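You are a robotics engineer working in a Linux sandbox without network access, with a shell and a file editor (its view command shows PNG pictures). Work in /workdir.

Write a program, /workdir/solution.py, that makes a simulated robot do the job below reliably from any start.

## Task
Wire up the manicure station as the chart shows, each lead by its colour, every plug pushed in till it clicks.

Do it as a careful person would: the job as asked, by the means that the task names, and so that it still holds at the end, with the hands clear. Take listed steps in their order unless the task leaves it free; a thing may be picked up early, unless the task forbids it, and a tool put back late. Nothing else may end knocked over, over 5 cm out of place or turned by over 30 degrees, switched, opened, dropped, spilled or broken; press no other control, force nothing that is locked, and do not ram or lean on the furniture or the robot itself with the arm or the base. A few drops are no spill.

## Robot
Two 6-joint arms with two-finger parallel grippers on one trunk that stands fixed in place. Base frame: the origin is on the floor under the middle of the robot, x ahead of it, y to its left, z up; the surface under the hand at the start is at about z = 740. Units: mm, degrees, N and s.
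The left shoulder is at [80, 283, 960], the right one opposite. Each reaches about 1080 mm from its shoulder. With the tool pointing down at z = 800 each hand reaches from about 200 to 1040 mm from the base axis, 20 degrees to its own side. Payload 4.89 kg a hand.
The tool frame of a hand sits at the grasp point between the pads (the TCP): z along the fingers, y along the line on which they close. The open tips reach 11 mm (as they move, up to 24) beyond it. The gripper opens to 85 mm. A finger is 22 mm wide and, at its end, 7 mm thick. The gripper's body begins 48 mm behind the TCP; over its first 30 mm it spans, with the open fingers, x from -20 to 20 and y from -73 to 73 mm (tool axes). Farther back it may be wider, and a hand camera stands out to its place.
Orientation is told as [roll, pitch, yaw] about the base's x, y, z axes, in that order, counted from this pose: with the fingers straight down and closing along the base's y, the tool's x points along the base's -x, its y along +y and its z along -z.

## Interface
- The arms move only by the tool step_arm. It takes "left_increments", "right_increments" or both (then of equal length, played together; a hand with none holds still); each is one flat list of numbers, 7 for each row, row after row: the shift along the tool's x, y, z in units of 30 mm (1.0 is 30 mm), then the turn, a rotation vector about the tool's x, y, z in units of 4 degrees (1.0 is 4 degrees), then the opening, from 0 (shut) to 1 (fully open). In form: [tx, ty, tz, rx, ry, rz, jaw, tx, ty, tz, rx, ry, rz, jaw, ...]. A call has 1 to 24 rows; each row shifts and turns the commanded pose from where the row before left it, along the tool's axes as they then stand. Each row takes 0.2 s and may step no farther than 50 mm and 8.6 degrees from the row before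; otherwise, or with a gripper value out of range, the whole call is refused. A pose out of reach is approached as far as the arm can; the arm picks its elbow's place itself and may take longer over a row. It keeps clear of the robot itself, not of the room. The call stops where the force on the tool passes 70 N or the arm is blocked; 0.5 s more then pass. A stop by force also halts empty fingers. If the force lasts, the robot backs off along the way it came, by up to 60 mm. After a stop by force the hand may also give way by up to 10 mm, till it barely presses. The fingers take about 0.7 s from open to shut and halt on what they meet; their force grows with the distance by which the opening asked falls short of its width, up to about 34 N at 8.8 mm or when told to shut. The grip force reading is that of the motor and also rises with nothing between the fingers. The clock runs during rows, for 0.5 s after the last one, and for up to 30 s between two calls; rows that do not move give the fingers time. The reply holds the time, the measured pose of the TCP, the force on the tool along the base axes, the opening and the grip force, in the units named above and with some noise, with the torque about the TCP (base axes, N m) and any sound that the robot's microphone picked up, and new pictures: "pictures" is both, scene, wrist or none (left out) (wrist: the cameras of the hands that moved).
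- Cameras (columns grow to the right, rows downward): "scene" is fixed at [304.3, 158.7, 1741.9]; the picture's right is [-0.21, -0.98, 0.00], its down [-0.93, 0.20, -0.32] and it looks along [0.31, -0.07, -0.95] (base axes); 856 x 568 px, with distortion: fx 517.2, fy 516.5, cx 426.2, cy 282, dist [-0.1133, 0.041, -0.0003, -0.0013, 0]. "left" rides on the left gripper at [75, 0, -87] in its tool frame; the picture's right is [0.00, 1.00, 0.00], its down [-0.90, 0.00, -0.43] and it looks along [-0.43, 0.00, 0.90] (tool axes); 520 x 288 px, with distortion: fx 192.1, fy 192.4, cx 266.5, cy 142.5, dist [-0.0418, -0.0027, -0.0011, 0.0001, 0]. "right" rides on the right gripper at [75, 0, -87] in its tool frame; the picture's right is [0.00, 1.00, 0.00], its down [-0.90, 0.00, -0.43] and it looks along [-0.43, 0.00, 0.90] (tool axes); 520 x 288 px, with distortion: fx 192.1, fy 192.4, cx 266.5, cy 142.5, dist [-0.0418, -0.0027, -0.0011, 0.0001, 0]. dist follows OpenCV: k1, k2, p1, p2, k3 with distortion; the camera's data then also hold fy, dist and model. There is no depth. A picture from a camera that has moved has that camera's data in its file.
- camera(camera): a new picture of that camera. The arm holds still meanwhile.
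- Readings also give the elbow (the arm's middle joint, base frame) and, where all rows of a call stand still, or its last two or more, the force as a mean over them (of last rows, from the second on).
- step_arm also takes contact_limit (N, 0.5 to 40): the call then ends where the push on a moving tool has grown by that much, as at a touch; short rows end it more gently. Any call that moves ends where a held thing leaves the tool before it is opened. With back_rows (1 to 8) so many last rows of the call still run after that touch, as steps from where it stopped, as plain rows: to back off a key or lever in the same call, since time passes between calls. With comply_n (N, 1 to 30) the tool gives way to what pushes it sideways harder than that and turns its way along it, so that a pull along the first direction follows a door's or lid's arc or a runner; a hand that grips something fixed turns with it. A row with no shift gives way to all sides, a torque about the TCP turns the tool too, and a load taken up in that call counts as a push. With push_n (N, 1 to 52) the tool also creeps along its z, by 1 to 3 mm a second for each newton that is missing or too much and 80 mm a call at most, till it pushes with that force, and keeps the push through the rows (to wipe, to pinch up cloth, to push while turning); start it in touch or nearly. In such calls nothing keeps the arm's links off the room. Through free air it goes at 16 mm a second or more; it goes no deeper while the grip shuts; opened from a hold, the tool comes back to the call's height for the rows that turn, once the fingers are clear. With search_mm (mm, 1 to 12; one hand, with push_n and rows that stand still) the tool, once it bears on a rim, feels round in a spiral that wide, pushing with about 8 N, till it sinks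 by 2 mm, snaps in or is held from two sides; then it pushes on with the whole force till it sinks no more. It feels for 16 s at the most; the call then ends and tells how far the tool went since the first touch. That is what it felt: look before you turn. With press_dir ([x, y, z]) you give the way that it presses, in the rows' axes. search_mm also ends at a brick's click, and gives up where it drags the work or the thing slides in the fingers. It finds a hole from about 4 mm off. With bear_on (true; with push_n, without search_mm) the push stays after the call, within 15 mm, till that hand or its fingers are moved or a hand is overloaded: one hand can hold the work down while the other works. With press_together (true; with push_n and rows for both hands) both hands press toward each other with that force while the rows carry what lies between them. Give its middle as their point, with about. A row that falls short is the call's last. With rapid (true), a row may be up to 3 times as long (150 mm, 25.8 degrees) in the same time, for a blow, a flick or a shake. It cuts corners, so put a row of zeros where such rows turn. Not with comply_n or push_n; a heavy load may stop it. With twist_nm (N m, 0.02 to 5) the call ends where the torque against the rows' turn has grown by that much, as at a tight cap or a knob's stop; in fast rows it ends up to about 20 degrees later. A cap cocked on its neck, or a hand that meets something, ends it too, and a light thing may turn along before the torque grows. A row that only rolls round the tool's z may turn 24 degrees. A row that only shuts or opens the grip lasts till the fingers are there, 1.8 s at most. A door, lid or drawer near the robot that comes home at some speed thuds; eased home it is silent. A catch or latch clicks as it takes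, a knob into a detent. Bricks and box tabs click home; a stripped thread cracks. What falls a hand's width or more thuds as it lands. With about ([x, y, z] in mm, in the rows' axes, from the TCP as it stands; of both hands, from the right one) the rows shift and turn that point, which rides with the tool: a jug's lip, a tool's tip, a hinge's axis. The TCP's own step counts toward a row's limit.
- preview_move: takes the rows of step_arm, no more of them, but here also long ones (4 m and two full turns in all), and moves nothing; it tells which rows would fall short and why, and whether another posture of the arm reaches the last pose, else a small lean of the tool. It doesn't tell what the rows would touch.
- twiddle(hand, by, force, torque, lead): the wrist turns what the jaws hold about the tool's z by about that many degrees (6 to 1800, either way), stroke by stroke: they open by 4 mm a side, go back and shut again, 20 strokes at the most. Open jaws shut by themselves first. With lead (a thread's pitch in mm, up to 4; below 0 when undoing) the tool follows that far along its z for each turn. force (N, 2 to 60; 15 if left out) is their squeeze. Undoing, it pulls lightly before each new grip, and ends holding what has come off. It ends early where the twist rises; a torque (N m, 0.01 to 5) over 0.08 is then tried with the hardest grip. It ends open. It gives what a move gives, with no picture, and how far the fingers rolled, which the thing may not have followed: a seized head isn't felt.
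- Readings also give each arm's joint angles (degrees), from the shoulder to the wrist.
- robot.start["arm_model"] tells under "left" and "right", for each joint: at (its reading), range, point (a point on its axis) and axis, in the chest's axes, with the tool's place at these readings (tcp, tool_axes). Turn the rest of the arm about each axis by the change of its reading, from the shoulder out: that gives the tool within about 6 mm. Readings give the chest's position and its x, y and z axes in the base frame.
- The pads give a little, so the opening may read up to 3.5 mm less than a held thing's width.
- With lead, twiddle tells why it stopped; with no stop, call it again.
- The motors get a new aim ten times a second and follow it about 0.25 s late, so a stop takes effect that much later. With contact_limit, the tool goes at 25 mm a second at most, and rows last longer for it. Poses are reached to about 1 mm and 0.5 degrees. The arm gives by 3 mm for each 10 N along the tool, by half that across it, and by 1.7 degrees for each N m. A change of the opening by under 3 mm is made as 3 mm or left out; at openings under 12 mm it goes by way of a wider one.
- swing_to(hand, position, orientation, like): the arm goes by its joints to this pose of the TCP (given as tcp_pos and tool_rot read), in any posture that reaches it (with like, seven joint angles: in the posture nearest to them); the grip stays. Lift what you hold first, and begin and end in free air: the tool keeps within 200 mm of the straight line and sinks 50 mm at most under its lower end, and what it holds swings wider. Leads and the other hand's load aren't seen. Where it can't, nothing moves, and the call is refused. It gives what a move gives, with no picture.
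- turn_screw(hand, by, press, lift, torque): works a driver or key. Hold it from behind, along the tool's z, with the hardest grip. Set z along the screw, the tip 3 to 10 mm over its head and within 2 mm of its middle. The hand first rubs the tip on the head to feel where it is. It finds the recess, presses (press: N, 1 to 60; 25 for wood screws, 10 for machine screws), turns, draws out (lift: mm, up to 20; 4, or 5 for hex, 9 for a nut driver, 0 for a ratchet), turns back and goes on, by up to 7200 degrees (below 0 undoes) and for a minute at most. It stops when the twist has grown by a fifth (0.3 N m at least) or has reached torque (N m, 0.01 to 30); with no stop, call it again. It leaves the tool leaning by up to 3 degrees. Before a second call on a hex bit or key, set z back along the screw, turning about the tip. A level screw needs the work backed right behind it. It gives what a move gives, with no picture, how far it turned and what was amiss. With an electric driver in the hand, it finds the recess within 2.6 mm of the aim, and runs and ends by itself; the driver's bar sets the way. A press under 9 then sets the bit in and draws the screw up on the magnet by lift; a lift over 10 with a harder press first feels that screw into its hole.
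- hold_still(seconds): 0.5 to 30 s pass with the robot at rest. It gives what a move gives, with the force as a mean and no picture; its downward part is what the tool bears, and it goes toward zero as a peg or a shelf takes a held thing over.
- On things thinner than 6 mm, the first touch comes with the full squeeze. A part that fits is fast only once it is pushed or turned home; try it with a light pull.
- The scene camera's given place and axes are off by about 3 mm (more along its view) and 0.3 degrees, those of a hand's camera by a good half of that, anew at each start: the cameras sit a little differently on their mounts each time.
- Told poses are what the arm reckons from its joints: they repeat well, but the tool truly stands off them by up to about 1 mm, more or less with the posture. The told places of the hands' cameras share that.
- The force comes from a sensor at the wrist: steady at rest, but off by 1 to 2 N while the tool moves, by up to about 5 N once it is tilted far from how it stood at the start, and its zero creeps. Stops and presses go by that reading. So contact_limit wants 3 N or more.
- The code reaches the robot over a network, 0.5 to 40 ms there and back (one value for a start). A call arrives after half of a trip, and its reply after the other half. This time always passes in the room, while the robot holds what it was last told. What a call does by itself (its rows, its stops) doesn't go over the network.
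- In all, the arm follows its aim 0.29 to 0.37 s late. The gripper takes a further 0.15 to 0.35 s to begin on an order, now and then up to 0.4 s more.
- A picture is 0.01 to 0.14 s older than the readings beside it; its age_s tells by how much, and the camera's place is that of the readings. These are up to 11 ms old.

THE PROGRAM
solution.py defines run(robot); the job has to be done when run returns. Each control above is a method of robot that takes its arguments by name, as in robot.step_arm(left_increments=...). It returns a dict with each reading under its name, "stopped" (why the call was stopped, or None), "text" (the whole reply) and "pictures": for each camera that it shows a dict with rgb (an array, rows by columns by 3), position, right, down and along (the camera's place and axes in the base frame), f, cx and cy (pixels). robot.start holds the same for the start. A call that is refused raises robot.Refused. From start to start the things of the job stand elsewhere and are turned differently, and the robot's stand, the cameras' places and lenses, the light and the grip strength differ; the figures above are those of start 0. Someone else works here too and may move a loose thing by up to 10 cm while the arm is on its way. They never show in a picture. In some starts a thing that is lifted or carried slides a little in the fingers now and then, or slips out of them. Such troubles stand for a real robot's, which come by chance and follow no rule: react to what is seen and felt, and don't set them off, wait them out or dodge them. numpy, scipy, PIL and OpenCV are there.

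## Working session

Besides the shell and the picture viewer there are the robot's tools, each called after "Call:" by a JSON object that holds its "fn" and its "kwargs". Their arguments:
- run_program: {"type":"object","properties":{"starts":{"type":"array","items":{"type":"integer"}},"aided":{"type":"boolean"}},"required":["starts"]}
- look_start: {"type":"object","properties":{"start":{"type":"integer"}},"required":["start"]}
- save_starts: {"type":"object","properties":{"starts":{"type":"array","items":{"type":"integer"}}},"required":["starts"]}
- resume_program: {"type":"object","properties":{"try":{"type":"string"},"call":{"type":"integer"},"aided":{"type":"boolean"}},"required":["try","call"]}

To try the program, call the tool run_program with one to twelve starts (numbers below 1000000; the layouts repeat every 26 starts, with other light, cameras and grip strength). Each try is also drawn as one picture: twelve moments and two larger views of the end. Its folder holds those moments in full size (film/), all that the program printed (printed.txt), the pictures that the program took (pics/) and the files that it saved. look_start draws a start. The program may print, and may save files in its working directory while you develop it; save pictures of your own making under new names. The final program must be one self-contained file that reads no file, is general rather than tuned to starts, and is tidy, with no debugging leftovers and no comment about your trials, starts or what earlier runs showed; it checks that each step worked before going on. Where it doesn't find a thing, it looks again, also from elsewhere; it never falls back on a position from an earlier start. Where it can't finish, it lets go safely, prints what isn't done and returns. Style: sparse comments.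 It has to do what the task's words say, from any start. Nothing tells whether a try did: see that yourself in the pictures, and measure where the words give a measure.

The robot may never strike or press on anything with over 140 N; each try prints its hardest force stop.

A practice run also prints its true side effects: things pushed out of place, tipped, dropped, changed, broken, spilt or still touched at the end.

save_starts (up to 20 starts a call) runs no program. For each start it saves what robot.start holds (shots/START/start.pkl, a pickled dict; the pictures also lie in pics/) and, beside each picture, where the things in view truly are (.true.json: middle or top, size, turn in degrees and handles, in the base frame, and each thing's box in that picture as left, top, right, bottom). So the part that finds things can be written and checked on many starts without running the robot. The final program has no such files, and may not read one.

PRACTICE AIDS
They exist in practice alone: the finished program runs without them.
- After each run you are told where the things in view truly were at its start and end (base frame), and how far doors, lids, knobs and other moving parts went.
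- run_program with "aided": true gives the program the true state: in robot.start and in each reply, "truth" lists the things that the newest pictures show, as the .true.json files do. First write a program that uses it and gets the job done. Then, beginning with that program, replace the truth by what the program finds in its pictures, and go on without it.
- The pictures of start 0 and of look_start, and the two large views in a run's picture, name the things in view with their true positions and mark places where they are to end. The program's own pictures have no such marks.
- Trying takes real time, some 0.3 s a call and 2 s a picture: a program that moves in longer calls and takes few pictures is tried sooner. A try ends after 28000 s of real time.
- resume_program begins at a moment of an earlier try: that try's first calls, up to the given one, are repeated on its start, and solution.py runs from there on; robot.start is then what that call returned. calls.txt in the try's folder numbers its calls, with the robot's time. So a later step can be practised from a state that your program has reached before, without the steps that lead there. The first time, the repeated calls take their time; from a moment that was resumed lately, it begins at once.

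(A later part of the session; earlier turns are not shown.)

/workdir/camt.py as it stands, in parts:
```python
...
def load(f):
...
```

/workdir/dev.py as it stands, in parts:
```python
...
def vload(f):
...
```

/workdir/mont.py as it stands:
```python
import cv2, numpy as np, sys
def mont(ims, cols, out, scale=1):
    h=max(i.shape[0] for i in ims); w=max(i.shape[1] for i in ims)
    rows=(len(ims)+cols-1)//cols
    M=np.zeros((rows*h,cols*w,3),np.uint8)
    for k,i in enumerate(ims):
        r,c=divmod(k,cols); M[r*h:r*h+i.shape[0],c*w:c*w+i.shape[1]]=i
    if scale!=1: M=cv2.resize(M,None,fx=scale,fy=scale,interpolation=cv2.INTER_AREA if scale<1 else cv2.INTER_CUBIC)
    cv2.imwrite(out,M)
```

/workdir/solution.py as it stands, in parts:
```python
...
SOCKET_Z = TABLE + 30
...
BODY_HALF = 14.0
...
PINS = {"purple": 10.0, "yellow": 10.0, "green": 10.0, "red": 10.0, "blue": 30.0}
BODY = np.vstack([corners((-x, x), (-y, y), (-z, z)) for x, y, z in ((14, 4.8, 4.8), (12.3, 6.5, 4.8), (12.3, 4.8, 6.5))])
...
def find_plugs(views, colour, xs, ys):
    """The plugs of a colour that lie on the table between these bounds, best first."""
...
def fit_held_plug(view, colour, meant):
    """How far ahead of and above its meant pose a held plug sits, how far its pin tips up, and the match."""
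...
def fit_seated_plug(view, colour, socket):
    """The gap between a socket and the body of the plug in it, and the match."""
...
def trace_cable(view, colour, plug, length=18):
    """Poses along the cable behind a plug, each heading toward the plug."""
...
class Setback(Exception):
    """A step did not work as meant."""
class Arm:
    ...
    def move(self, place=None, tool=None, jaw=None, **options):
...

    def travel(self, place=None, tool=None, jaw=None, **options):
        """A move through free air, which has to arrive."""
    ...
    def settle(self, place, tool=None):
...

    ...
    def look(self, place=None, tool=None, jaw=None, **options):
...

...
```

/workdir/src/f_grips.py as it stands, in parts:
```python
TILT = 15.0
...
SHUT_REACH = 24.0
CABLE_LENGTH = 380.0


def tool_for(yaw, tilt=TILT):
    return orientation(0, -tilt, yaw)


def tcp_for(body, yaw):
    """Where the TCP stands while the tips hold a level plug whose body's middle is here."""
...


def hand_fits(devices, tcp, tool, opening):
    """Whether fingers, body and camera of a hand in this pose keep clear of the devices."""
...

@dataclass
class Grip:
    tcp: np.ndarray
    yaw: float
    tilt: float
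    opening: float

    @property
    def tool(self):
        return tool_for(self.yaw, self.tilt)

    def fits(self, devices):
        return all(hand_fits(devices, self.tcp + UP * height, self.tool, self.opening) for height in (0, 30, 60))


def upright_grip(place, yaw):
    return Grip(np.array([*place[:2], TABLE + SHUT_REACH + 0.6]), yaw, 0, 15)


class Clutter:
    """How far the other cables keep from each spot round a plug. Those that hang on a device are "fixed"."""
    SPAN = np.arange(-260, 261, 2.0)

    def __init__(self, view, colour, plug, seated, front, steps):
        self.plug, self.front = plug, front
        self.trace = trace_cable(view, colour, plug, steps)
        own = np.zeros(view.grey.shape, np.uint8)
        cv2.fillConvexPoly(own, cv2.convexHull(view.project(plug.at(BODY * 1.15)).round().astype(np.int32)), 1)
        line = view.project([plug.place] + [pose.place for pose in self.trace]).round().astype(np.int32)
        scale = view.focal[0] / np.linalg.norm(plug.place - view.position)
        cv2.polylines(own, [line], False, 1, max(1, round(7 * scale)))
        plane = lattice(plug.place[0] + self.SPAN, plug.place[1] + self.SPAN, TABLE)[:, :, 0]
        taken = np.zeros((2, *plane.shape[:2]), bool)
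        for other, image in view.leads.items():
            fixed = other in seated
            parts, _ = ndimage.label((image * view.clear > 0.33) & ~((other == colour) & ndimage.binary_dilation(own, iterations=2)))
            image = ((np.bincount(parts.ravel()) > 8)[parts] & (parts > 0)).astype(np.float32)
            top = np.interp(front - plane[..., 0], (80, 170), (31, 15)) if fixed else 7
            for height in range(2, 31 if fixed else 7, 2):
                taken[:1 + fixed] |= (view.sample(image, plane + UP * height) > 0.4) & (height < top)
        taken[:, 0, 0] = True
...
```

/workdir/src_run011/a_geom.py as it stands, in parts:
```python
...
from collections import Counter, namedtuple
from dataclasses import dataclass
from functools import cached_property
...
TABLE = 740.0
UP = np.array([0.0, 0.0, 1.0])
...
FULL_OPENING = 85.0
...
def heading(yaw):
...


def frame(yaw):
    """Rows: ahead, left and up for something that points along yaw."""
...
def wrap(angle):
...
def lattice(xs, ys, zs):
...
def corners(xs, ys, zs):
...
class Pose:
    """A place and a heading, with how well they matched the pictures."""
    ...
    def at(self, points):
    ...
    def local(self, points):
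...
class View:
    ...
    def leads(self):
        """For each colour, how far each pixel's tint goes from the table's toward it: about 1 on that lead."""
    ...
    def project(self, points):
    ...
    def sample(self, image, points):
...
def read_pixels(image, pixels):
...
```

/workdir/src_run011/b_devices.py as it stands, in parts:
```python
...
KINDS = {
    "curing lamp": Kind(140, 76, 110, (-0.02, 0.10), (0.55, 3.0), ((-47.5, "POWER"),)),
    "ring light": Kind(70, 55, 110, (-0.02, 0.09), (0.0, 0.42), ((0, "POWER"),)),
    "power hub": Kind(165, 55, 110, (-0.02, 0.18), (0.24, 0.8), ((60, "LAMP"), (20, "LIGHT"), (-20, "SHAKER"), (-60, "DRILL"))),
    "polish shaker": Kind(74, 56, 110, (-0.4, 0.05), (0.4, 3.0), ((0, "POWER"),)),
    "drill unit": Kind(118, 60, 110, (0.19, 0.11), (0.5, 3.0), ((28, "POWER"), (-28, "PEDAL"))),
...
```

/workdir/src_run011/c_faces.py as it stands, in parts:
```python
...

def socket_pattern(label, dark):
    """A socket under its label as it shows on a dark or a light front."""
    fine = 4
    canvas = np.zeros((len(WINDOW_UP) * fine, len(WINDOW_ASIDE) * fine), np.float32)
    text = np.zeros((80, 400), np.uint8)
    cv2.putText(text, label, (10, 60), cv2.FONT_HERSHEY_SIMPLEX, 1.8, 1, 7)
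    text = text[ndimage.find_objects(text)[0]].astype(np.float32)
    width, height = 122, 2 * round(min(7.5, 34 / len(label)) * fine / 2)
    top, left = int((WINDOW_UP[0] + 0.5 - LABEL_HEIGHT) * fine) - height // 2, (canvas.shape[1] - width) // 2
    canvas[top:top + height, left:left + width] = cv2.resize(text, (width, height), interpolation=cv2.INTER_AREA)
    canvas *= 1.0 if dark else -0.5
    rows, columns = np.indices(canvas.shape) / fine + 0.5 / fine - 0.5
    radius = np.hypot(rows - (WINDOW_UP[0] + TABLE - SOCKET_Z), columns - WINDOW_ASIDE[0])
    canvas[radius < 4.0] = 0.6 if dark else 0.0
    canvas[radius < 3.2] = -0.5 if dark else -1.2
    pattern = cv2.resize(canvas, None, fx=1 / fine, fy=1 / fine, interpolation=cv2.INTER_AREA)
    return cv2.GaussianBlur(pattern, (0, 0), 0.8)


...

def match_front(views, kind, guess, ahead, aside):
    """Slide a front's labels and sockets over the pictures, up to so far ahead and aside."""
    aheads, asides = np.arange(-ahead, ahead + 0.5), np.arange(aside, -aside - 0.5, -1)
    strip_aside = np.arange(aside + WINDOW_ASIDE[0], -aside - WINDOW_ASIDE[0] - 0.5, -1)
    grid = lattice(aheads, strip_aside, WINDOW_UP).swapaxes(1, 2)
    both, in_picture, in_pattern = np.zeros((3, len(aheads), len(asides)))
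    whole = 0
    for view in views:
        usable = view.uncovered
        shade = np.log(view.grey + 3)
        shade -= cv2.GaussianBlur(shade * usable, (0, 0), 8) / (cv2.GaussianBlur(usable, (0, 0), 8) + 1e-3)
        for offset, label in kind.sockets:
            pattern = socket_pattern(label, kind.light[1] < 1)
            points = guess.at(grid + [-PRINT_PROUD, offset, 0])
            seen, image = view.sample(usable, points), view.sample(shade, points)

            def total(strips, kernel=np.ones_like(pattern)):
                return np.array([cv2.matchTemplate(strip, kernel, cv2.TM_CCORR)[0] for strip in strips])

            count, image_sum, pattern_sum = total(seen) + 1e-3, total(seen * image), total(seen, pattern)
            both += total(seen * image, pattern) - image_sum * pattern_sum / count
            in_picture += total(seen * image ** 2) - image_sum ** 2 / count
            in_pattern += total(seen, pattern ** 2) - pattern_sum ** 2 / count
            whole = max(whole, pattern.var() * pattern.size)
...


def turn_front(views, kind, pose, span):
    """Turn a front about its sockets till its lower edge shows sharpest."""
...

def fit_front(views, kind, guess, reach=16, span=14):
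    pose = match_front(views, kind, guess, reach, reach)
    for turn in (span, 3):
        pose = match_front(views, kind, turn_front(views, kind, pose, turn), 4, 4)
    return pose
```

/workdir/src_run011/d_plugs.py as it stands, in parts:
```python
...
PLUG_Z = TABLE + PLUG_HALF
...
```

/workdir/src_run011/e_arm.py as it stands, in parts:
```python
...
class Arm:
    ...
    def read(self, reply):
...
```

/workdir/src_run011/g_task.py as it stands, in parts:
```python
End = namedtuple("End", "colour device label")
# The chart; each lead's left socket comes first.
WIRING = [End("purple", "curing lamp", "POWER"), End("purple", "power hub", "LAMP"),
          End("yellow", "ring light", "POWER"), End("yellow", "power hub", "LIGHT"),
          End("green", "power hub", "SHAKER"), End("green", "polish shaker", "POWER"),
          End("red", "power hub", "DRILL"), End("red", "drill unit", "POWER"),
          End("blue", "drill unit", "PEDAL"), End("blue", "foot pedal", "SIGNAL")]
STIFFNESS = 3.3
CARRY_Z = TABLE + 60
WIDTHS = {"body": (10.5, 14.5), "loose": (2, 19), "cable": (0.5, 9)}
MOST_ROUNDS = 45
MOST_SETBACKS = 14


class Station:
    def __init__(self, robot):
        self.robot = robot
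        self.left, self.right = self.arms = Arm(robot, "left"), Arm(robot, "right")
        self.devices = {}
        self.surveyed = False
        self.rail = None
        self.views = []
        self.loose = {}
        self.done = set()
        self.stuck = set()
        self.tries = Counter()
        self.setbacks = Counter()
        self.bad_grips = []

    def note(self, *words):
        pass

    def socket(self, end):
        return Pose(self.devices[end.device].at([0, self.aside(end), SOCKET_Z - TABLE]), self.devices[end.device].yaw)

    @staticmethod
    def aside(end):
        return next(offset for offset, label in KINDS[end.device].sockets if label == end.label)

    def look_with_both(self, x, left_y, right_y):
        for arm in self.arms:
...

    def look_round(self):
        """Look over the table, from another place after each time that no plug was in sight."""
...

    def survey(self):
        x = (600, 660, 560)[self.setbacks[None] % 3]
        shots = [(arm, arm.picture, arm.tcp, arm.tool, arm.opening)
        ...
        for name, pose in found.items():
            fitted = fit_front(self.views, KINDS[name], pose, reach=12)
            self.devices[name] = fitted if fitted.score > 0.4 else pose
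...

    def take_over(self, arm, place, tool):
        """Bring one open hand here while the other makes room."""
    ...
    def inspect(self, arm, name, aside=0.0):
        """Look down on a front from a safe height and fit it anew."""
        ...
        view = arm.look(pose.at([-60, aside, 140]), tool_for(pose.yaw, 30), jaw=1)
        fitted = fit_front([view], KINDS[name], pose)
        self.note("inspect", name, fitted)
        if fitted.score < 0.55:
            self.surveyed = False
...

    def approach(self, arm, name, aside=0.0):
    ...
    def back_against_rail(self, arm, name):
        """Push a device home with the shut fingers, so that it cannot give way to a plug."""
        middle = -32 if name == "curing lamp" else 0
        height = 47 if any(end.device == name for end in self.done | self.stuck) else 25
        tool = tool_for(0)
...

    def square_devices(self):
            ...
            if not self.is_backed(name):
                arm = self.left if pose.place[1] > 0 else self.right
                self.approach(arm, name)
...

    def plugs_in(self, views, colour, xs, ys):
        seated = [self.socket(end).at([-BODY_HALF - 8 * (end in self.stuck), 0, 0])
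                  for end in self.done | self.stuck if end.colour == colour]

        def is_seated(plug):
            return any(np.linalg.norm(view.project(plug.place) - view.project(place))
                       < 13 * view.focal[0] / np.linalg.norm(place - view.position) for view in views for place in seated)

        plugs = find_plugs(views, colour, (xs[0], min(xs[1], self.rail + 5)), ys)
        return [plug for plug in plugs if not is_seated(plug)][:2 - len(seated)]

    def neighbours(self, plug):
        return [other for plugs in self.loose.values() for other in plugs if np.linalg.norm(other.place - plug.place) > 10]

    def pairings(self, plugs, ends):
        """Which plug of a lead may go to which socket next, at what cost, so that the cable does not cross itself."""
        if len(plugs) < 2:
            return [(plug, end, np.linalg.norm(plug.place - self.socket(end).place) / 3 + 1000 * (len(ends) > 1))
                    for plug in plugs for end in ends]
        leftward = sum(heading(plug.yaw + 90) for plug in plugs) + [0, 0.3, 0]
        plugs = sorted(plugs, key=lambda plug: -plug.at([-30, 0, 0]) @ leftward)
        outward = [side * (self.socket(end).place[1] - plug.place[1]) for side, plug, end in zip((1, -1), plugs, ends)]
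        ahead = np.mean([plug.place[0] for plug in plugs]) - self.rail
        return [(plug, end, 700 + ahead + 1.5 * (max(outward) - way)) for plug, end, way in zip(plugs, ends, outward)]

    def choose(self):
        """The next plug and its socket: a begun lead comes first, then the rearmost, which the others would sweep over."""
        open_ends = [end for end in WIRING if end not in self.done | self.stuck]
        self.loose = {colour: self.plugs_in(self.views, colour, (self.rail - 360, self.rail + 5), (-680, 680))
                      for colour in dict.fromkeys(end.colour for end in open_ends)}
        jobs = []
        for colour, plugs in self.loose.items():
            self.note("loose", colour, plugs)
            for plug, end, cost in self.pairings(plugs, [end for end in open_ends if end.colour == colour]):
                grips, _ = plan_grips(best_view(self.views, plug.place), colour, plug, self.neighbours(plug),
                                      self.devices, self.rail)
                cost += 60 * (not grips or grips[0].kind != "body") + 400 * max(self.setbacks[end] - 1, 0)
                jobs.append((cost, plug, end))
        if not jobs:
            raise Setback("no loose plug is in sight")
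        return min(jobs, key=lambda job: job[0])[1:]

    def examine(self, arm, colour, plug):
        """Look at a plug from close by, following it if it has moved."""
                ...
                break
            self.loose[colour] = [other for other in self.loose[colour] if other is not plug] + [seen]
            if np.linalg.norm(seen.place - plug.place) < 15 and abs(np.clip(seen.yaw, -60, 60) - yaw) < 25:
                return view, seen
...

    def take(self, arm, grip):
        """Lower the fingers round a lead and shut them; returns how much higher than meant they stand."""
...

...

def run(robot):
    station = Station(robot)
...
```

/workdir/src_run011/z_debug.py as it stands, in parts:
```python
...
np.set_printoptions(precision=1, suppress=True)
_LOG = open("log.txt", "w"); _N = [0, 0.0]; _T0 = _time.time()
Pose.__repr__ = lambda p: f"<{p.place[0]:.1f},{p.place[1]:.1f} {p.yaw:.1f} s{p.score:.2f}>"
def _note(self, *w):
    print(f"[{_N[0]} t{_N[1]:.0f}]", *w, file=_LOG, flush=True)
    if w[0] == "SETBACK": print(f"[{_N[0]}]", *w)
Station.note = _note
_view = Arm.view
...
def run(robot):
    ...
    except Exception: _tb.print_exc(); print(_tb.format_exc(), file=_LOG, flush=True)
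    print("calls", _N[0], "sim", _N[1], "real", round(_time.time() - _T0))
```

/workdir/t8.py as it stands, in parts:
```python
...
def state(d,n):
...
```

View /workdir/v/a.png

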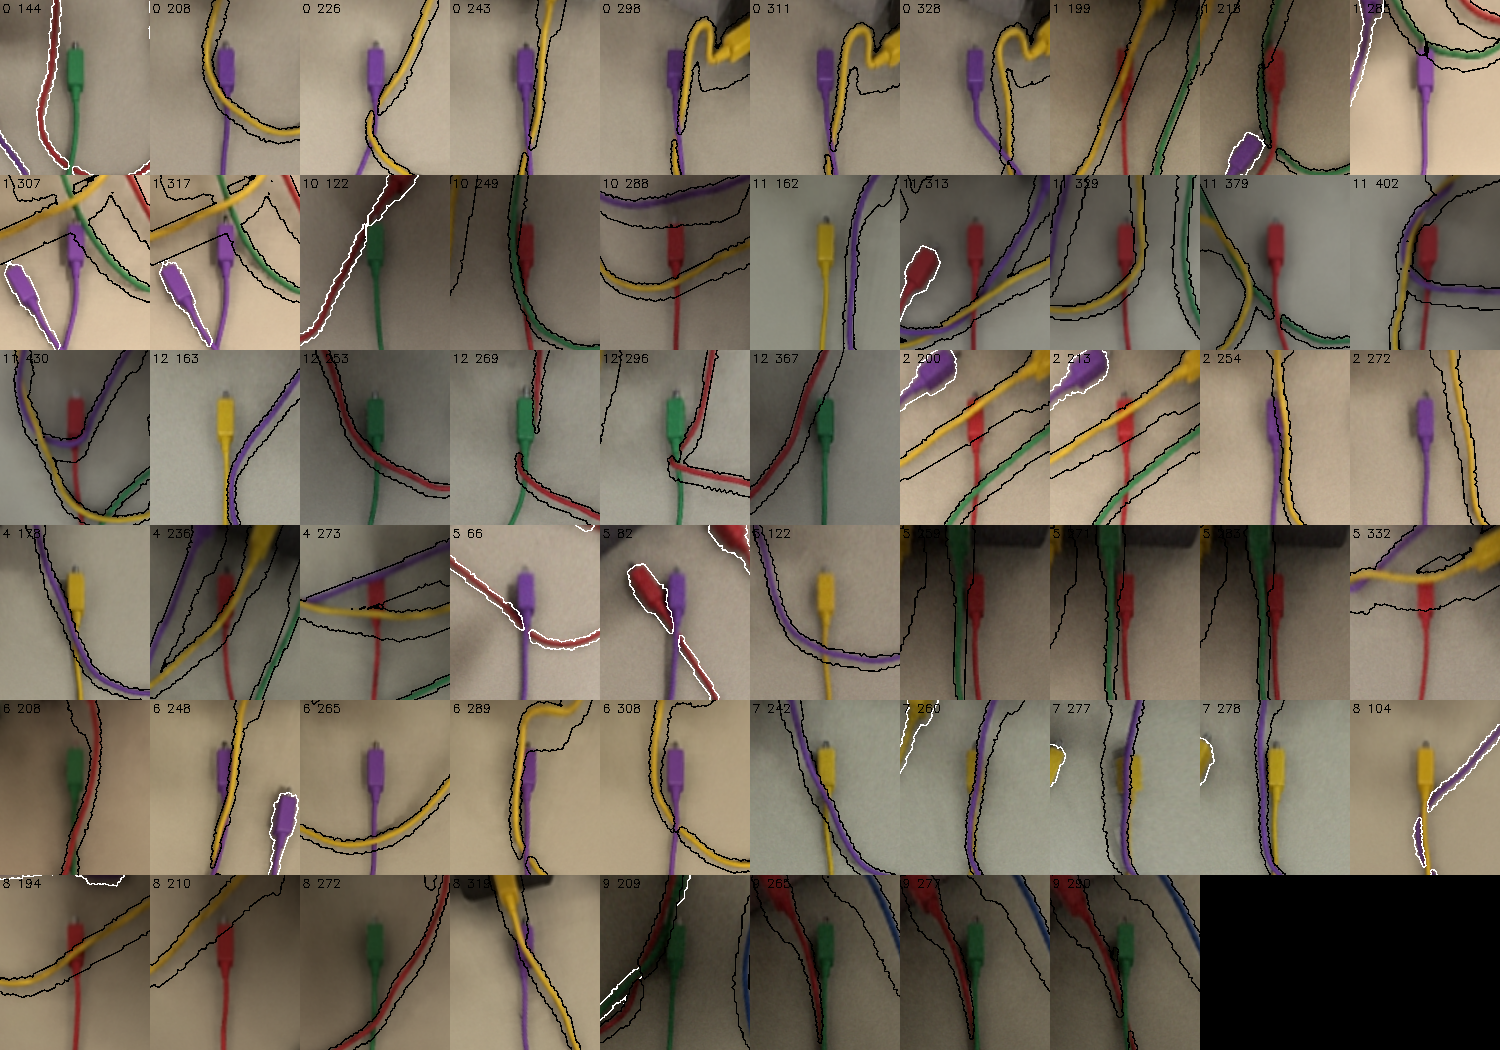

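```bash
cd /workdir && python - <<'E'
s=open('src/c_faces.py').read()
s=s.replace('''def socket_pattern(label, dark):
    """A socket under its label as it shows on a dark or a light front."""''','''def socket_pattern(label, dark, empty):
    """A label, and its socket if that is empty, as they show on a dark or a light front."""''')
s=s.replace('''    canvas[radius < 4.0] = 0.6 if dark else 0.0
    canvas[radius < 3.2] = -0.5 if dark else -1.2
''','''    if empty:
        canvas[radius < 4.0] = 0.6 if dark else 0.0
        canvas[radius < 3.2] = -0.5 if dark else -1.2
''')
s=s.replace('def match_front(views, kind, guess, ahead, aside):','def match_front(views, kind, filled, guess, ahead, aside):')
s=s.replace('socket_pattern(label, kind.light[1] < 1)','socket_pattern(label, kind.light[1] < 1, label not in filled)')
s=s.replace('''def fit_front(views, kind, guess, reach=16, span=14):
    pose = match_front(views, kind, guess, reach, reach)
    for turn in (span, 3):
        pose = match_front(views, kind, turn_front(views, kind, pose, turn), 4, 4)''','''def fit_front(views, kind, filled, guess, reach=16, span=14):
    pose = match_front(views, kind, filled, guess, reach, reach)
    for turn in (span, 3):
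        pose = match_front(views, kind, filled, turn_front(views, kind, pose, turn), 4, 4)''')
open('src/c_faces.py','w').write(s)
E
cat > t9.py <<'E'
from dev import *
import sys
# refit logged inspect views with the filled labels known
for d in sorted(glob.glob(sys.argv[1])):
    filled={k:set() for k in KINDS}; seen=set(); out=[]
    for l in open(d+'/log.txt'):
        m=re.match(r'\[(\d+) t\d+\] job <.*> (\w+) (.*) (\w+)$',l)
        if m: job=m.groups()[1:]
        if 'heard snap' in l: filled[job[1]].add(job[2])
        m=re.match(r'\[(\d+) t\d+\] inspect (.*) <(\S+),(\S+) (\S+) s(\S+)>',l)
        if m and len(filled[m[2]])==len(KINDS[m[2]].sockets) and (m[2] not in seen):
            n=int(m[1]); seen.add(m[2]); name=m[2]
            T=[t for t in pickle.load(open(f'{d}/t{n:03d}.pkl','rb')) if name in t['name']]
            if not T: continue
            v=vload(glob.glob(f'{d}/v{n:03d}_*')[0]); yaw=wrap(T[0]['yaw']+90)
            g=Pose(Pose(np.array([*T[0]['centre'][:2],TABLE]),yaw).at([-54 if name!='ring light' else -54,0,0]),yaw)
            p=fit_front([v],KINDS[name],filled[name],g)
            print(d[5:],n,name,'old',m[6],'new',round(p.score,2),g.local(p.place)[:2],round(p.yaw-yaw,1))
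E
python t9.py 'runs/011*' | sort -k3,4 | head -60
```

```text
011_start11 455 curing lamp old 0.27 new 0.36 [25.9 22.9] -14.2
011_start12 405 curing lamp old 0.50 new 0.65 [-0.2  0.5] 0.2
011_start2 317 curing lamp old 0.46 new 0.57 [0.4 1.1] -0.1
011_start4 311 curing lamp old 0.52 new 0.67 [-0.1  1.7] -0.4
011_start5 368 curing lamp old 0.52 new 0.67 [0.2 1.4] -1.1
011_start6 328 curing lamp old 0.51 new 0.66 [0.6 1.4] -0.8
011_start7 442 curing lamp old 0.37 new 0.43 [ 2.9 14.8] 11.6
011_start8 356 curing lamp old 0.48 new 0.6 [0.  0.6] -0.8
011_start9 330 curing lamp old 0.49 new 0.62 [-1.5  0.2] 0.4
011_start12 410 drill unit old 0.79 new 0.79 [-0.1 -0. ] 0.5
011_start2 323 drill unit old 0.84 new 0.84 [-1. -0.] 0.4
011_start4 341 drill unit old 0.83 new 0.83 [ 0.4 -0.2] -0.2
011_start5 326 drill unit old 0.81 new 0.81 [ 0.4 -0.3] 0.2
011_start6 344 drill unit old 0.79 new 0.79 [-0.9 -0.6] -0.1
011_start8 364 drill unit old 0.83 new 0.83 [-1.  0.] 0.2
011_start9 335 drill unit old 0.80 new 0.8 [-1.9  0.5] 0.6
011_start12 461 foot pedal old 0.89 new 0.9 [-0.   0.7] 0.1
011_start5 384 foot pedal old 0.90 new 0.9 [-0.1  0.4] 0.3
011_start6 375 foot pedal old 0.94 new 0.94 [-0.1 -0.8] -0.0
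011_start8 368 foot pedal old 0.91 new 0.91 [-0.7 -0.2] 0.6
011_start12 457 polish shaker old 0.62 new 0.82 [-0.1  0.3] 0.1
011_start4 385 polish shaker old 0.67 new 0.89 [0.1 0.5] -0.0
011_start6 371 polish shaker old 0.65 new 0.87 [-1.2 -0.4] -0.2
011_start8 361 polish shaker old 0.64 new 0.85 [-1.4 -0.7] 0.2
011_start12 455 power hub old 0.86 new 0.86 [ 1.1 -0.8] 0.7
011_start6 369 power hub old 0.87 new 0.87 [ 1.5 -0.4] -0.5
011_start12 452 ring light old 0.87 new 0.87 [ 0.3 -0.4] 0.3
011_start5 426 ring light old 0.90 new 0.9 [-1.  -0.7] -1.0
011_start6 334 ring light old 0.23 new 0.89 [ 0.7 -0.1] -0.1
011_start9 380 ring light old 0.93 new 0.93 [-0.7 -0.1] 0.0
```

```bash
cd /workdir && python - <<'E'
s=open('src/f_grips.py').read()
head=s[:s.index('@dataclass\nclass Grip')]
new='''@dataclass
class Grip:
    tcp: np.ndarray
    yaw: float
    tilt: float
    opening: float
    widths: tuple

    @property
    def tool(self):
        return tool_for(self.yaw, self.tilt)

    def fits(self, devices):
        return all(hand_fits(devices, self.tcp + UP * height, self.tool, self.opening) for height in (0, 30, 60))


class Clutter:
    """How far the other cables keep from each spot round a plug. Those that hang on a device are "fixed"."""
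    SPAN = np.arange(-260, 261, 2.0)

    def __init__(self, view, colour, plug, seated, front, steps):
        self.plug, self.pin, self.front = plug, PINS[colour], front
        self.trace = trace_cable(view, colour, plug, steps)
        own = np.zeros(view.grey.shape, np.uint8)
        cv2.fillConvexPoly(own, cv2.convexHull(view.project(plug.at(BODY * 1.15)).round().astype(np.int32)), 1)
        line = view.project([plug.place] + [pose.place for pose in self.trace]).round().astype(np.int32)
        scale = view.focal[0] / np.linalg.norm(plug.place - view.position)
        cv2.polylines(own, [line], False, 1, max(1, round(7 * scale)))
        own = ndimage.binary_dilation(own, iterations=2)
        plane = lattice(plug.place[0] + self.SPAN, plug.place[1] + self.SPAN, TABLE)[:, :, 0]
        taken = np.array([view.sample(view.clear, plane) < 0.5] * 2)
        # A cable sags from its socket to the table, so near the devices it may be at any height.
        ceiling = np.interp(front - plane[..., 0], (80, 170), (31, 15))
        for other, image in view.leads.items():
            fixed = other in seated
            parts, _ = ndimage.label((image * view.clear > 0.33) & ~(own & (other == colour)))
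            cables = ((np.bincount(parts.ravel()) > 8)[parts] & (parts > 0)).astype(np.float32)
            for height in range(2, 31 if fixed else 7, 2):
                taken[:1 + fixed] |= (view.sample(cables, plane + UP * height) > 0.4) & (height < ceiling)
        self.distances = [(2 * ndimage.distance_transform_edt(~cells)).astype(np.float32) for cells in taken]

    def room(self, points, fixed=False):
        cells = (np.asarray(points)[..., :2] - self.plug.place[:2] - self.SPAN[0]) / 2
        return read_pixels(self.distances[fixed], cells[..., ::-1])

    def lifts_clear(self):
        """Whether the plug can be lifted without taking another cable up with it."""
        along = self.plug.at(corners(np.arange(-45, BODY_HALF + self.pin + 2, 2), 0, 0))
        return self.room(along, fixed=True).min() > 5 and self.room(along[14:]).min() > 2

    def body_grip(self, devices):
        for opening in (30, 21):
            grip = Grip(tcp_for(self.plug.place, self.plug.yaw), self.plug.yaw, TILT, opening, BODY_WIDTHS)
            under = self.plug.at(corners(np.arange(-17, 11, 2), np.linspace(-1, 1, 21) * (opening / 2 + 7), 0))
            if self.room(under).min() > 1.5 and self.room(under, fixed=True).min() > 3 and grip.fits(devices):
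                return grip
        return None

    def cable_grips(self, devices):
        """Each with the cable's pose there, its length up to the middle of the plug, and a cost."""
        for i, pose in enumerate(self.trace[1:27], 1):
            length = BODY_HALF + 16 + 6 * i
            yaw = pose.yaw if abs(pose.yaw) < 95 else wrap(pose.yaw + 180)
            grip = Grip(np.array([*pose.place[:2], TABLE + SHUT_REACH + 0.6]), yaw, 0, 15, CABLE_WIDTHS)
            under = pose.at(corners(np.arange(-12, 13, 3), np.arange(-15, 16, 3), 0))
            margin = self.room(under, fixed=True).min()
            if pose.score > 0.3 and margin > 3 and pose.place[0] > self.front - 295 and grip.fits(devices):
                yield grip, pose, length, 0.25 * length + 3 * max(10 - margin, 0) + 70 * (self.room(under).min() < 1.5)

    def landing_cost(self, body, axis):
        """How awkward it would be to take the plug if its body lay here and pointed along this axis."""
        def lack(room, offsets, fixed=False):
            return np.maximum(room - np.min([self.room(body + offset * axis, fixed) for offset in offsets], 0), 0)

        turned = np.degrees(np.arccos(np.clip(axis[:, 0], -1, 1)))
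        before = self.front - body[:, 0]
        moved = np.linalg.norm((body - self.plug.place)[:, :2], axis=1)
        return (5 * lack(34, (-14, -2, 10)) + 3 * lack(14, (BODY_HALF + self.pin,)) + 4 * lack(16, (-30, -42, -54), True)
                + 0.3 * turned + 2 * np.maximum(turned - 70, 0) + 3 * np.maximum(25 - moved, 0)
                + 4 * np.maximum(40 + self.pin + 0.6 * turned - before, 0) + 4 * np.maximum(before - 255, 0))


def plan_draw(clutter, body_grip, devices, anchor, shunned):
    """Where to take a lead and where to let it go, so that its plug slides to a bare place."""
    ways = np.array([heading(yaw) for yaw in range(0, 360, 12)])
    flat = np.array([1, 1, 0])
    holds = list(clutter.cable_grips(devices)) + [(body_grip, clutter.plug, 0, 0)] * (body_grip is not None)
    plans = []
    for grip, pose, length, effort in holds:
        effort += 60 * sum(np.linalg.norm(place - grip.tcp) < 15 for place in shunned)
        body, axis = clutter.plug.place * flat, np.tile(heading(pose.yaw), (len(ways), 1))
        free, snagged = np.ones(len(ways), bool), np.zeros(len(ways), bool)
        berth = min(20, clutter.room(pose.place[None], fixed=True)[0] - 1)
        for pull in range(6, 200, 6):
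            hand = pose.place * flat + pull * ways
            distance = np.linalg.norm(body - hand, axis=1, keepdims=True) + 1e-6
            if length:
                axis = (body - hand) / distance
            body = hand + axis * np.minimum(distance, 0.97 * length)
            free &= (clutter.room(hand, fixed=True) > berth) & (distance[:, 0] > 0.7 * length)
            free &= (hand[:, 0] > clutter.front - 300) & (hand[:, 0] < clutter.front - 45)
            if anchor is not None:
                free &= np.linalg.norm((hand - anchor) * flat, axis=1) < CABLE_LENGTH + 20 - length
            snagged |= (clutter.room(body - BODY_HALF * axis, fixed=True) < 3) & (body[:, 0] < clutter.front - 110)
            costs = effort + 0.15 * pull + 50 * snagged + clutter.landing_cost(body, axis)
            turns = wrap(np.degrees(np.arctan2(axis[:, 1], axis[:, 0])) - pose.yaw)
            plans += [(costs[k], grip, pull * ways[k], turns[k]) for k in np.flatnonzero(free)]
    for _, grip, shift, turn in sorted(plans, key=lambda plan: plan[0]):
        release = replace(grip, tcp=grip.tcp + shift, yaw=grip.yaw if grip is body_grip else np.clip(grip.yaw + turn, -95, 95))
        if release.fits(devices):
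            return grip, release
    return None
'''
head=head.replace('CABLE_LENGTH = 380.0\n','CABLE_LENGTH = 380.0\nBODY_WIDTHS = (10.5, 14.5)\nCABLE_WIDTHS = (0.5, 9.0)\n')
open('src/f_grips.py','w').write(head+new)
s=open('src/a_geom.py').read().replace('import dataclass','import dataclass, replace'); open('src/a_geom.py','w').write(s)

s=open('src/g_task.py').read()
def between(a,b): return s[s.index(a):s.index(b)]
out='''End = namedtuple("End", "colour device label")
# The chart, each lead's left socket first. In this order a wired lead covers the fewest loose plugs.
WIRING = [End("blue", "drill unit", "PEDAL"), End("blue", "foot pedal", "SIGNAL"),
          End("red", "power hub", "DRILL"), End("red", "drill unit", "POWER"),
          End("green", "power hub", "SHAKER"), End("green", "polish shaker", "POWER"),
          End("yellow", "ring light", "POWER"), End("yellow", "power hub", "LIGHT"),
          End("purple", "curing lamp", "POWER"), End("purple", "power hub", "LAMP")]
# How far before the devices and to the left of a lead's sockets a hand goes to look for its plugs
LOOKOUTS = ((190, 0), (190, 140), (190, -140), (250, 280), (250, -280), (260, 0), (130, 70), (130, -70))
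STIFFNESS = 3.3
CARRY_Z = TABLE + 60
MOST_ROUNDS = 50
MOST_SETBACKS = 16


class Station:
    def __init__(self, robot):
        self.robot = robot
        self.left, self.right = self.arms = Arm(robot, "left"), Arm(robot, "right")
        self.devices = {}
        self.surveyed = False
        self.rail = None
        self.done = set()
        self.stuck = set()
        self.awkward = set()
        self.setbacks = Counter()
        self.shunned = []

    def note(self, *words):
        pass

    @property
    def seated(self):
        return self.done | self.stuck

    def filled(self, name):
        return [end.label for end in self.seated if end.device == name]

'''+between('    def socket(self, end):','    def look_round(self):').replace('''    def look_with_both''','''    def arm_at(self, y):
        return self.left if y > 40 else self.right

    def look_with_both''')+between('    def survey(self):','    def plugs_in(self')+'''    def plugs_in(self, views, colour, xs, ys):
        seated = [self.socket(end).at([-BODY_HALF - 8 * (end in self.stuck), 0, 0])
                  for end in self.seated if end.colour == colour]

        def is_seated(plug):
            return any(np.linalg.norm(view.project(plug.place) - view.project(place))
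                       < 13 * view.focal[0] / np.linalg.norm(place - view.position) for view in views for place in seated)

        plugs = find_plugs(views, colour, (xs[0], min(xs[1], self.rail + 5)), ys)
        return [plug for plug in plugs if not is_seated(plug)][:2 - len(seated)]

    def search(self, colour, count):
        """Look for a lead's loose plugs from one place after another, till all are in plain sight."""
        middle = np.mean([self.socket(end).place[1] for end in WIRING if end.colour == colour])
        views = []
        for back, aside in LOOKOUTS:
            arm = self.arm_at(middle + aside)
            self.take_over(arm, np.array([self.rail - back, middle + aside, TABLE + 190]), tool_for(0, 10))
            views.append(arm.look())
            plugs = self.plugs_in(views, colour, (self.rail - 360, self.rail + 5), (middle - 500, middle + 500))
            self.note("loose", colour, plugs)
            if sum(plug.score > 0.7 - 0.04 * len(views) for plug in plugs) == count:
                break
        return plugs

    def next_ends(self):
        """The open ends of the lead whose turn it is; one that keeps failing waits for the others."""
        ends = [end for end in WIRING if end not in self.seated]
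        colour = min((end.colour for end in ends), key=lambda colour: self.setbacks[colour] // 3)
        return [end for end in ends if end.colour == colour]

    def choose(self, ends):
        """A plug and its socket. The plug that moves away from its mate goes first, so the cable does not cross itself."""
        plugs = self.search(ends[0].colour, len(ends))
        if not plugs:
            raise Setback(f"no loose {ends[0].colour} plug is in sight")
        if len(plugs) == 1:
            return plugs[0], min(ends, key=lambda end: np.linalg.norm(self.socket(end).place - plugs[0].place))
        leftward = sum(heading(plug.yaw + 90) for plug in plugs) + [0, 0.3, 0]
        plugs = sorted(plugs, key=lambda plug: -plug.at([-30, 0, 0]) @ leftward)
        outward = [side * (self.socket(end).place[1] - plug.place[1]) for side, plug, end in zip((1, -1), plugs, ends)]
        return plugs[np.argmax(outward)], ends[np.argmax(outward)]

'''+between('    def examine(self','    def take(self').replace('''            self.loose[colour] = [other for other in self.loose[colour] if other is not plug] + [seen]
''','')+'''    def clutter(self, view, colour, plug, steps):
        return Clutter(view, colour, plug, {end.colour for end in self.seated}, self.rail, steps)

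    def take(self, arm, grip):
        """Lower the fingers round a lead and shut them; returns how much higher than meant they stand."""
        arm.travel(grip.tcp + UP * 55, grip.tool, grip.opening / FULL_OPENING)
        arm.settle(grip.tcp + UP * 18)
        stopped = arm.move(arm.aim - UP * 18, step=3, contact_limit=5)
        raised = arm.tcp[2] - grip.tcp[2]
        self.note("down", grip.opening, arm.tcp - grip.tcp, arm.force)
        if stopped and raised > 3:
            raise Setback("something lies under the fingers")
        arm.move(jaw=0)
        self.note("shut", arm.opening)
        if not arm.holds(*grip.widths):
            raise Setback("the fingers missed the lead")
        return raised

    def draw_out(self, arm, end, plug, body_grip):
        """Slide a crowded plug over the table to a bare place."""
        view = arm.look(np.array([self.rail - 200, plug.place[1], TABLE + 130]), tool_for(0, 0), jaw=1)
        anchor = next((self.socket(other).place for other in self.seated if other.colour == end.colour), None)
        plan = plan_draw(self.clutter(view, end.colour, plug, 40), body_grip, self.devices, anchor, self.shunned)
        if plan is None:
            raise Setback(f"there is no room to take the {end.colour} lead")
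        grip, release = plan
        self.note("draw", end.colour, plug, grip.tcp, round(grip.yaw), release.tcp, round(release.yaw), grip.opening)
        self.shunned.append(grip.tcp)
        with self.handling(arm):
            self.take(arm, grip)
            arm.move(arm.aim + UP * 5)
            if arm.move(release.tcp + UP * 5, release.tool, step=5, contact_limit=3.5):
                arm.move(arm.aim + (grip.tcp - arm.aim) * 8 / np.linalg.norm(grip.tcp - arm.aim))
                raise Setback(f"the {end.colour} lead is caught")
            self.lay_down(arm)

    def carry(self, arm, end, plug):
        socket, pin = self.socket(end), PINS[end.colour]
        body = np.array([*plug.place[:2], CARRY_Z])
        arm.travel(tcp_for(body, plug.yaw), step=15)
        body[0] = min(body[0], self.rail - BODY_HALF - pin - (22 if abs(plug.yaw) < 50 else 110))
        arm.travel(tcp_for(body, plug.yaw), step=15)
        if abs(plug.yaw) >= 50:
            arm.travel(tcp_for(body, 0), tool_for(0))
        above = socket.at([-BODY_HALF - pin - 22, 0, CARRY_Z - SOCKET_Z])
        arm.travel(tcp_for(above, socket.yaw), tool_for(socket.yaw), step=20)

    def push(self, arm, end, home, most):
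        """Push a plug on in short steps, then ease off; tells if it clicked, and how far short of home it came."""
        axis = heading(self.socket(end).yaw)
        arm.move(rest=2)
        zero, arm.heard = arm.force, ""
        step = axis * 9
        for _ in range(24):
            stopped = arm.move(arm.aim + step, step=2.5)
            load = arm.force - zero
            push, short = -load @ axis, (home - arm.tcp) @ axis
            self.note("push", frame(self.socket(end).yaw) @ (arm.tcp - home), frame(self.socket(end).yaw) @ load, arm.heard)
            if "snap" in arm.heard or stopped or push > most or short < -12:
                break
            step = axis * np.clip((home - arm.aim) @ axis, 2.5, 9 if push < 10 else 4) + 0.15 * (load + push * axis)
        arm.move(arm.aim - axis * max(push - 2, 0) / STIFFNESS)
        return "snap" in arm.heard, short

    def plug_in(self, arm, end, plug, grip):
        socket, pin = self.socket(end), PINS[end.colour]
        axis = heading(socket.yaw)
        with self.handling(arm):
            raised = self.take(arm, grip)
            self.carry(arm, end, plug)
            home = tcp_for(socket.at([-BODY_HALF, 0, raised]), socket.yaw)
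            view = arm.look(home - axis * (pin + 22), step=5, contact_limit=8)
            seat, match = fit_held_plug(view, end.colour, Pose(arm.tcp - tcp_for(UP * raised, socket.yaw) * 1, socket.yaw))
            self.note("seat", end.colour, seat, round(match, 2), arm.opening)
            if not arm.holds(*BODY_WIDTHS) or match < 0.6:
                raise Setback(f"the {end.colour} plug has slid in the fingers")
            for lift in (0, -3, 3):
                arm.settle(home + UP * lift - axis * (pin + 5))
                clicked, short = self.push(arm, end, home + UP * lift, 38)
                if clicked or -12 < short < pin - 3.5:
                    (self.done if clicked else self.stuck).add(end)
                    return
                arm.move(home + UP * lift - axis * (pin + 5), step=4)
            arm.move(arm.aim - axis * 25)
            raise Setback(f"the {end.colour} plug missed the {end.device}'s socket")

    def lay_down(self, arm):
        if arm.jaw == 0 and arm.holds(0.5, 19):
            arm.move(np.array([*arm.aim[:2], TABLE + SHUT_REACH + 3]), step=5, contact_limit=6)

    @contextmanager
    def handling(self, arm):
        """Whatever happens within, the hand lets go and comes up afterwards; after a setback it first puts down."""
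        try:
            yield
        except Setback:
            self.lay_down(arm)
            raise
        finally:
            arm.move(jaw=min(arm.opening + 11, 30) / FULL_OPENING if arm.jaw < 0.1 else arm.jaw)
            arm.move(arm.aim + UP * 30, step=15)
            arm.move(np.array([min(arm.aim[0], self.rail - 70), arm.aim[1], max(arm.aim[2], TABLE + 150)]), step=30)

    def connect(self, plug, end):
        arm = self.arm_at((plug.place[1] + 2 * self.socket(end).place[1]) / 3)
        self.approach(arm, end.device, self.aside(end))
        self.back_against_rail(arm, end.device)
        view, plug = self.examine(arm, end.colour, plug)
        clutter = self.clutter(view, end.colour, plug, 12)
        grip = clutter.body_grip(self.devices)
        if grip and clutter.lifts_clear() and end not in self.awkward:
            self.awkward.add(end)
            self.plug_in(arm, end, plug, grip)
        else:
            self.awkward.discard(end)
            self.draw_out(arm, end, plug, grip)

    def gap(self, view, end):
        """How far a plug stands out of its socket; None if there is none in it."""
        gap, match = fit_seated_plug(view, end.colour, self.socket(end))
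        self.note("gap", *end, round(gap, 1), round(match, 2))
        return gap if match > 0.6 else None

    def press_home(self, end):
        """Push a plug that sticks in its socket from behind, with the fingers shut round its sleeve."""
        arm = self.arm_at(self.socket(end).place[1])
        self.approach(arm, end.device, self.aside(end))
        self.back_against_rail(arm, end.device)
        gap = self.gap(self.inspect(arm, end.device, self.aside(end)), end)
        if gap is None:
            return self.stuck.remove(end)
        socket = self.socket(end)
        home = tcp_for(socket.at([-2 * BODY_HALF - 7.5, 0, -3]), socket.yaw)
        start = home - heading(socket.yaw) * (gap + 5)
        arm.travel(start + UP * 45, tool_for(socket.yaw), 18 / FULL_OPENING)
        with self.handling(arm):
            if arm.move(start, step=4, contact_limit=5):
                raise Setback("something lies under the fingers")
            arm.move(jaw=7 / FULL_OPENING)
            clicked, _ = self.push(arm, end, home, 52)
        if not clicked:
            gap = self.gap(self.inspect(arm, end.device, self.aside(end)), end)
            if gap is None or gap > 3:
                raise Setback(f"the {end.colour} plug does not click into the {end.device}")
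        self.stuck.remove(end)
        self.done.add(end)

    def verify(self):
        """Look at every socket once more, and take those off the list whose plug has come out."""
        for name in KINDS:
            ends = [end for end in WIRING if end.device == name]
            view = self.approach(self.arm_at(self.devices[name].place[1]), name, np.mean([self.aside(end) for end in ends]))
            for end in ends:
                gap = self.gap(view, end)
                if gap is None or gap > 5:
                    self.done.remove(end)
                    self.stuck.add(end)
        return len(self.done) == len(WIRING)

    def work(self):
        for _ in range(MOST_ROUNDS):
            subject = None
            try:
                if not self.surveyed:
                    self.survey()
                    self.square_devices()
                if len(self.done) == len(WIRING) and self.verify():
                    return
                stuck = [end for end in WIRING if end in self.stuck and self.setbacks[end] < 3]
                if stuck:
                    subject = stuck[0]
                    self.press_home(subject)
                elif len(self.seated) < len(WIRING):
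                    ends = self.next_ends()
                    subject = ends[0].colour
                    plug, end = self.choose(ends)
                    self.note("job", plug, *end)
                    self.connect(plug, end)
                else:
                    return
            except Setback as setback:
                self.note("SETBACK", setback)
                self.setbacks[subject] += 1
                if sum(self.setbacks.values()) >= MOST_SETBACKS:
                    return


'''+s[s.index('def run(robot):'):]
out=out.replace("Pose(arm.tcp - tcp_for(UP * raised, socket.yaw) * 1, socket.yaw)","Pose(arm.tcp - tcp_for(UP * raised, socket.yaw), socket.yaw)")
out=out.replace("fit_front(self.views, KINDS[name], pose, reach=12)","fit_front(views, KINDS[name], self.filled(name), pose, reach=12)").replace("self.views","views")
out=out.replace("fit_front([view], KINDS[name], pose)","fit_front([view], KINDS[name], self.filled(name), pose)")
out=out.replace("if fitted.score < 0.55:","if fitted.score < (0.47 if self.filled(name) else 0.55):")
out=out.replace("47 if any(end.device == name for end in self.done | self.stuck) else 25","47 if self.filled(name) else 25")
out=out.replace("arm = self.left if pose.place[1] > 0 else self.right","arm = self.arm_at(pose.place[1])")
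out=out.replace("x = (600, 660, 560)[self.setbacks[None] % 3]","x = (600, 660, 560)[sum(self.setbacks.values()) % 3]")
open('src/g_task.py','w').write(out)
s=open('src/a_geom.py').read().replace('from dataclasses','from contextlib import contextmanager\nfrom dataclasses'); open('src/a_geom.py','w').write(s)
s=open('src/z_debug.py').read()
s=s.replace('''    if w[0] == "SETBACK": print(f"[{_N[0]}]", *w)
''','''    _C[w[0]] += 1
''').replace('_N = [0, 0.0];','_N = [0, 0.0]; _C = Counter();').replace('print("calls", _N[0],','print("setbacks", _C["SETBACK"], "draws", _C["draw"], "calls", _N[0],')
open('src/z_debug.py','w').write(s)
E
./mk.sh && python -m pyflakes solution.py 2>/dev/null | head; python -c "import ast;ast.parse(open('solution.py').read())"; python t8.py 21; grep -n "drive(goals, rest" -A3 src/g_task.py | head
```

```text
53:        if drive(goals, rest=1, pictures="wrist"):
54-            raise Setback("the arms were stopped on the way to their lookout")
55-        return [arm.view() for arm in self.arms]
56-Traceback (most recent call last):
  File "/workdir/t8.py", line 18, in <module>
    t=time.time(); cl=Clutter(v,c,p,seated,rail,12); g=plan_grip(cl,PINS[c],{}); t=time.time()-t
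                                                       ^^^^^^^^^
NameError: name 'plan_grip' is not defined. Did you mean: 'plan_map'?
```

```bash
cd /workdir && sed -i 's/g=plan_grip(cl,PINS\[c\],{})/g=cl.body_grip({}); g=g if cl.lifts_clear() else None/' t8.py && python t8.py 21 && python - <<'E'
from t8 import *
import time
d='runs/011_start12'; n=253; v=vload(glob.glob(f'{d}/v{n}_*')[0])
m=re.search(rf'\[{n} t\d+\] close \w+ <(\S+),(\S+) (\S+) s(\S+)>',open(d+'/log.txt').read())
p=Pose(np.array([float(m[1]),float(m[2]),PLUG_Z]),float(m[3])); rail,seated=state(d,n)
t=time.time(); cl=Clutter(v,'green',p,seated,rail,40); print(p,plan_draw(cl,cl.body_grip({}),{},None,[]),time.time()-t)
E
```

```text
Counter({30: 105, 0: 58, 21: 3}) 0.24319720268249512
<674.6,-28.9 6.3 s0.00> (Grip(tcp=array([609. , -34.9, 764.6]), yaw=np.float64(-2.6999999999999886), tilt=0, opening=15, widths=(0.5, 9.0)), Grip(tcp=array([577.5,  62.1, 764.6]), yaw=np.float64(-52.59763003692413), tilt=0, opening=15, widths=(0.5, 9.0))) 0.34943127632141113
```

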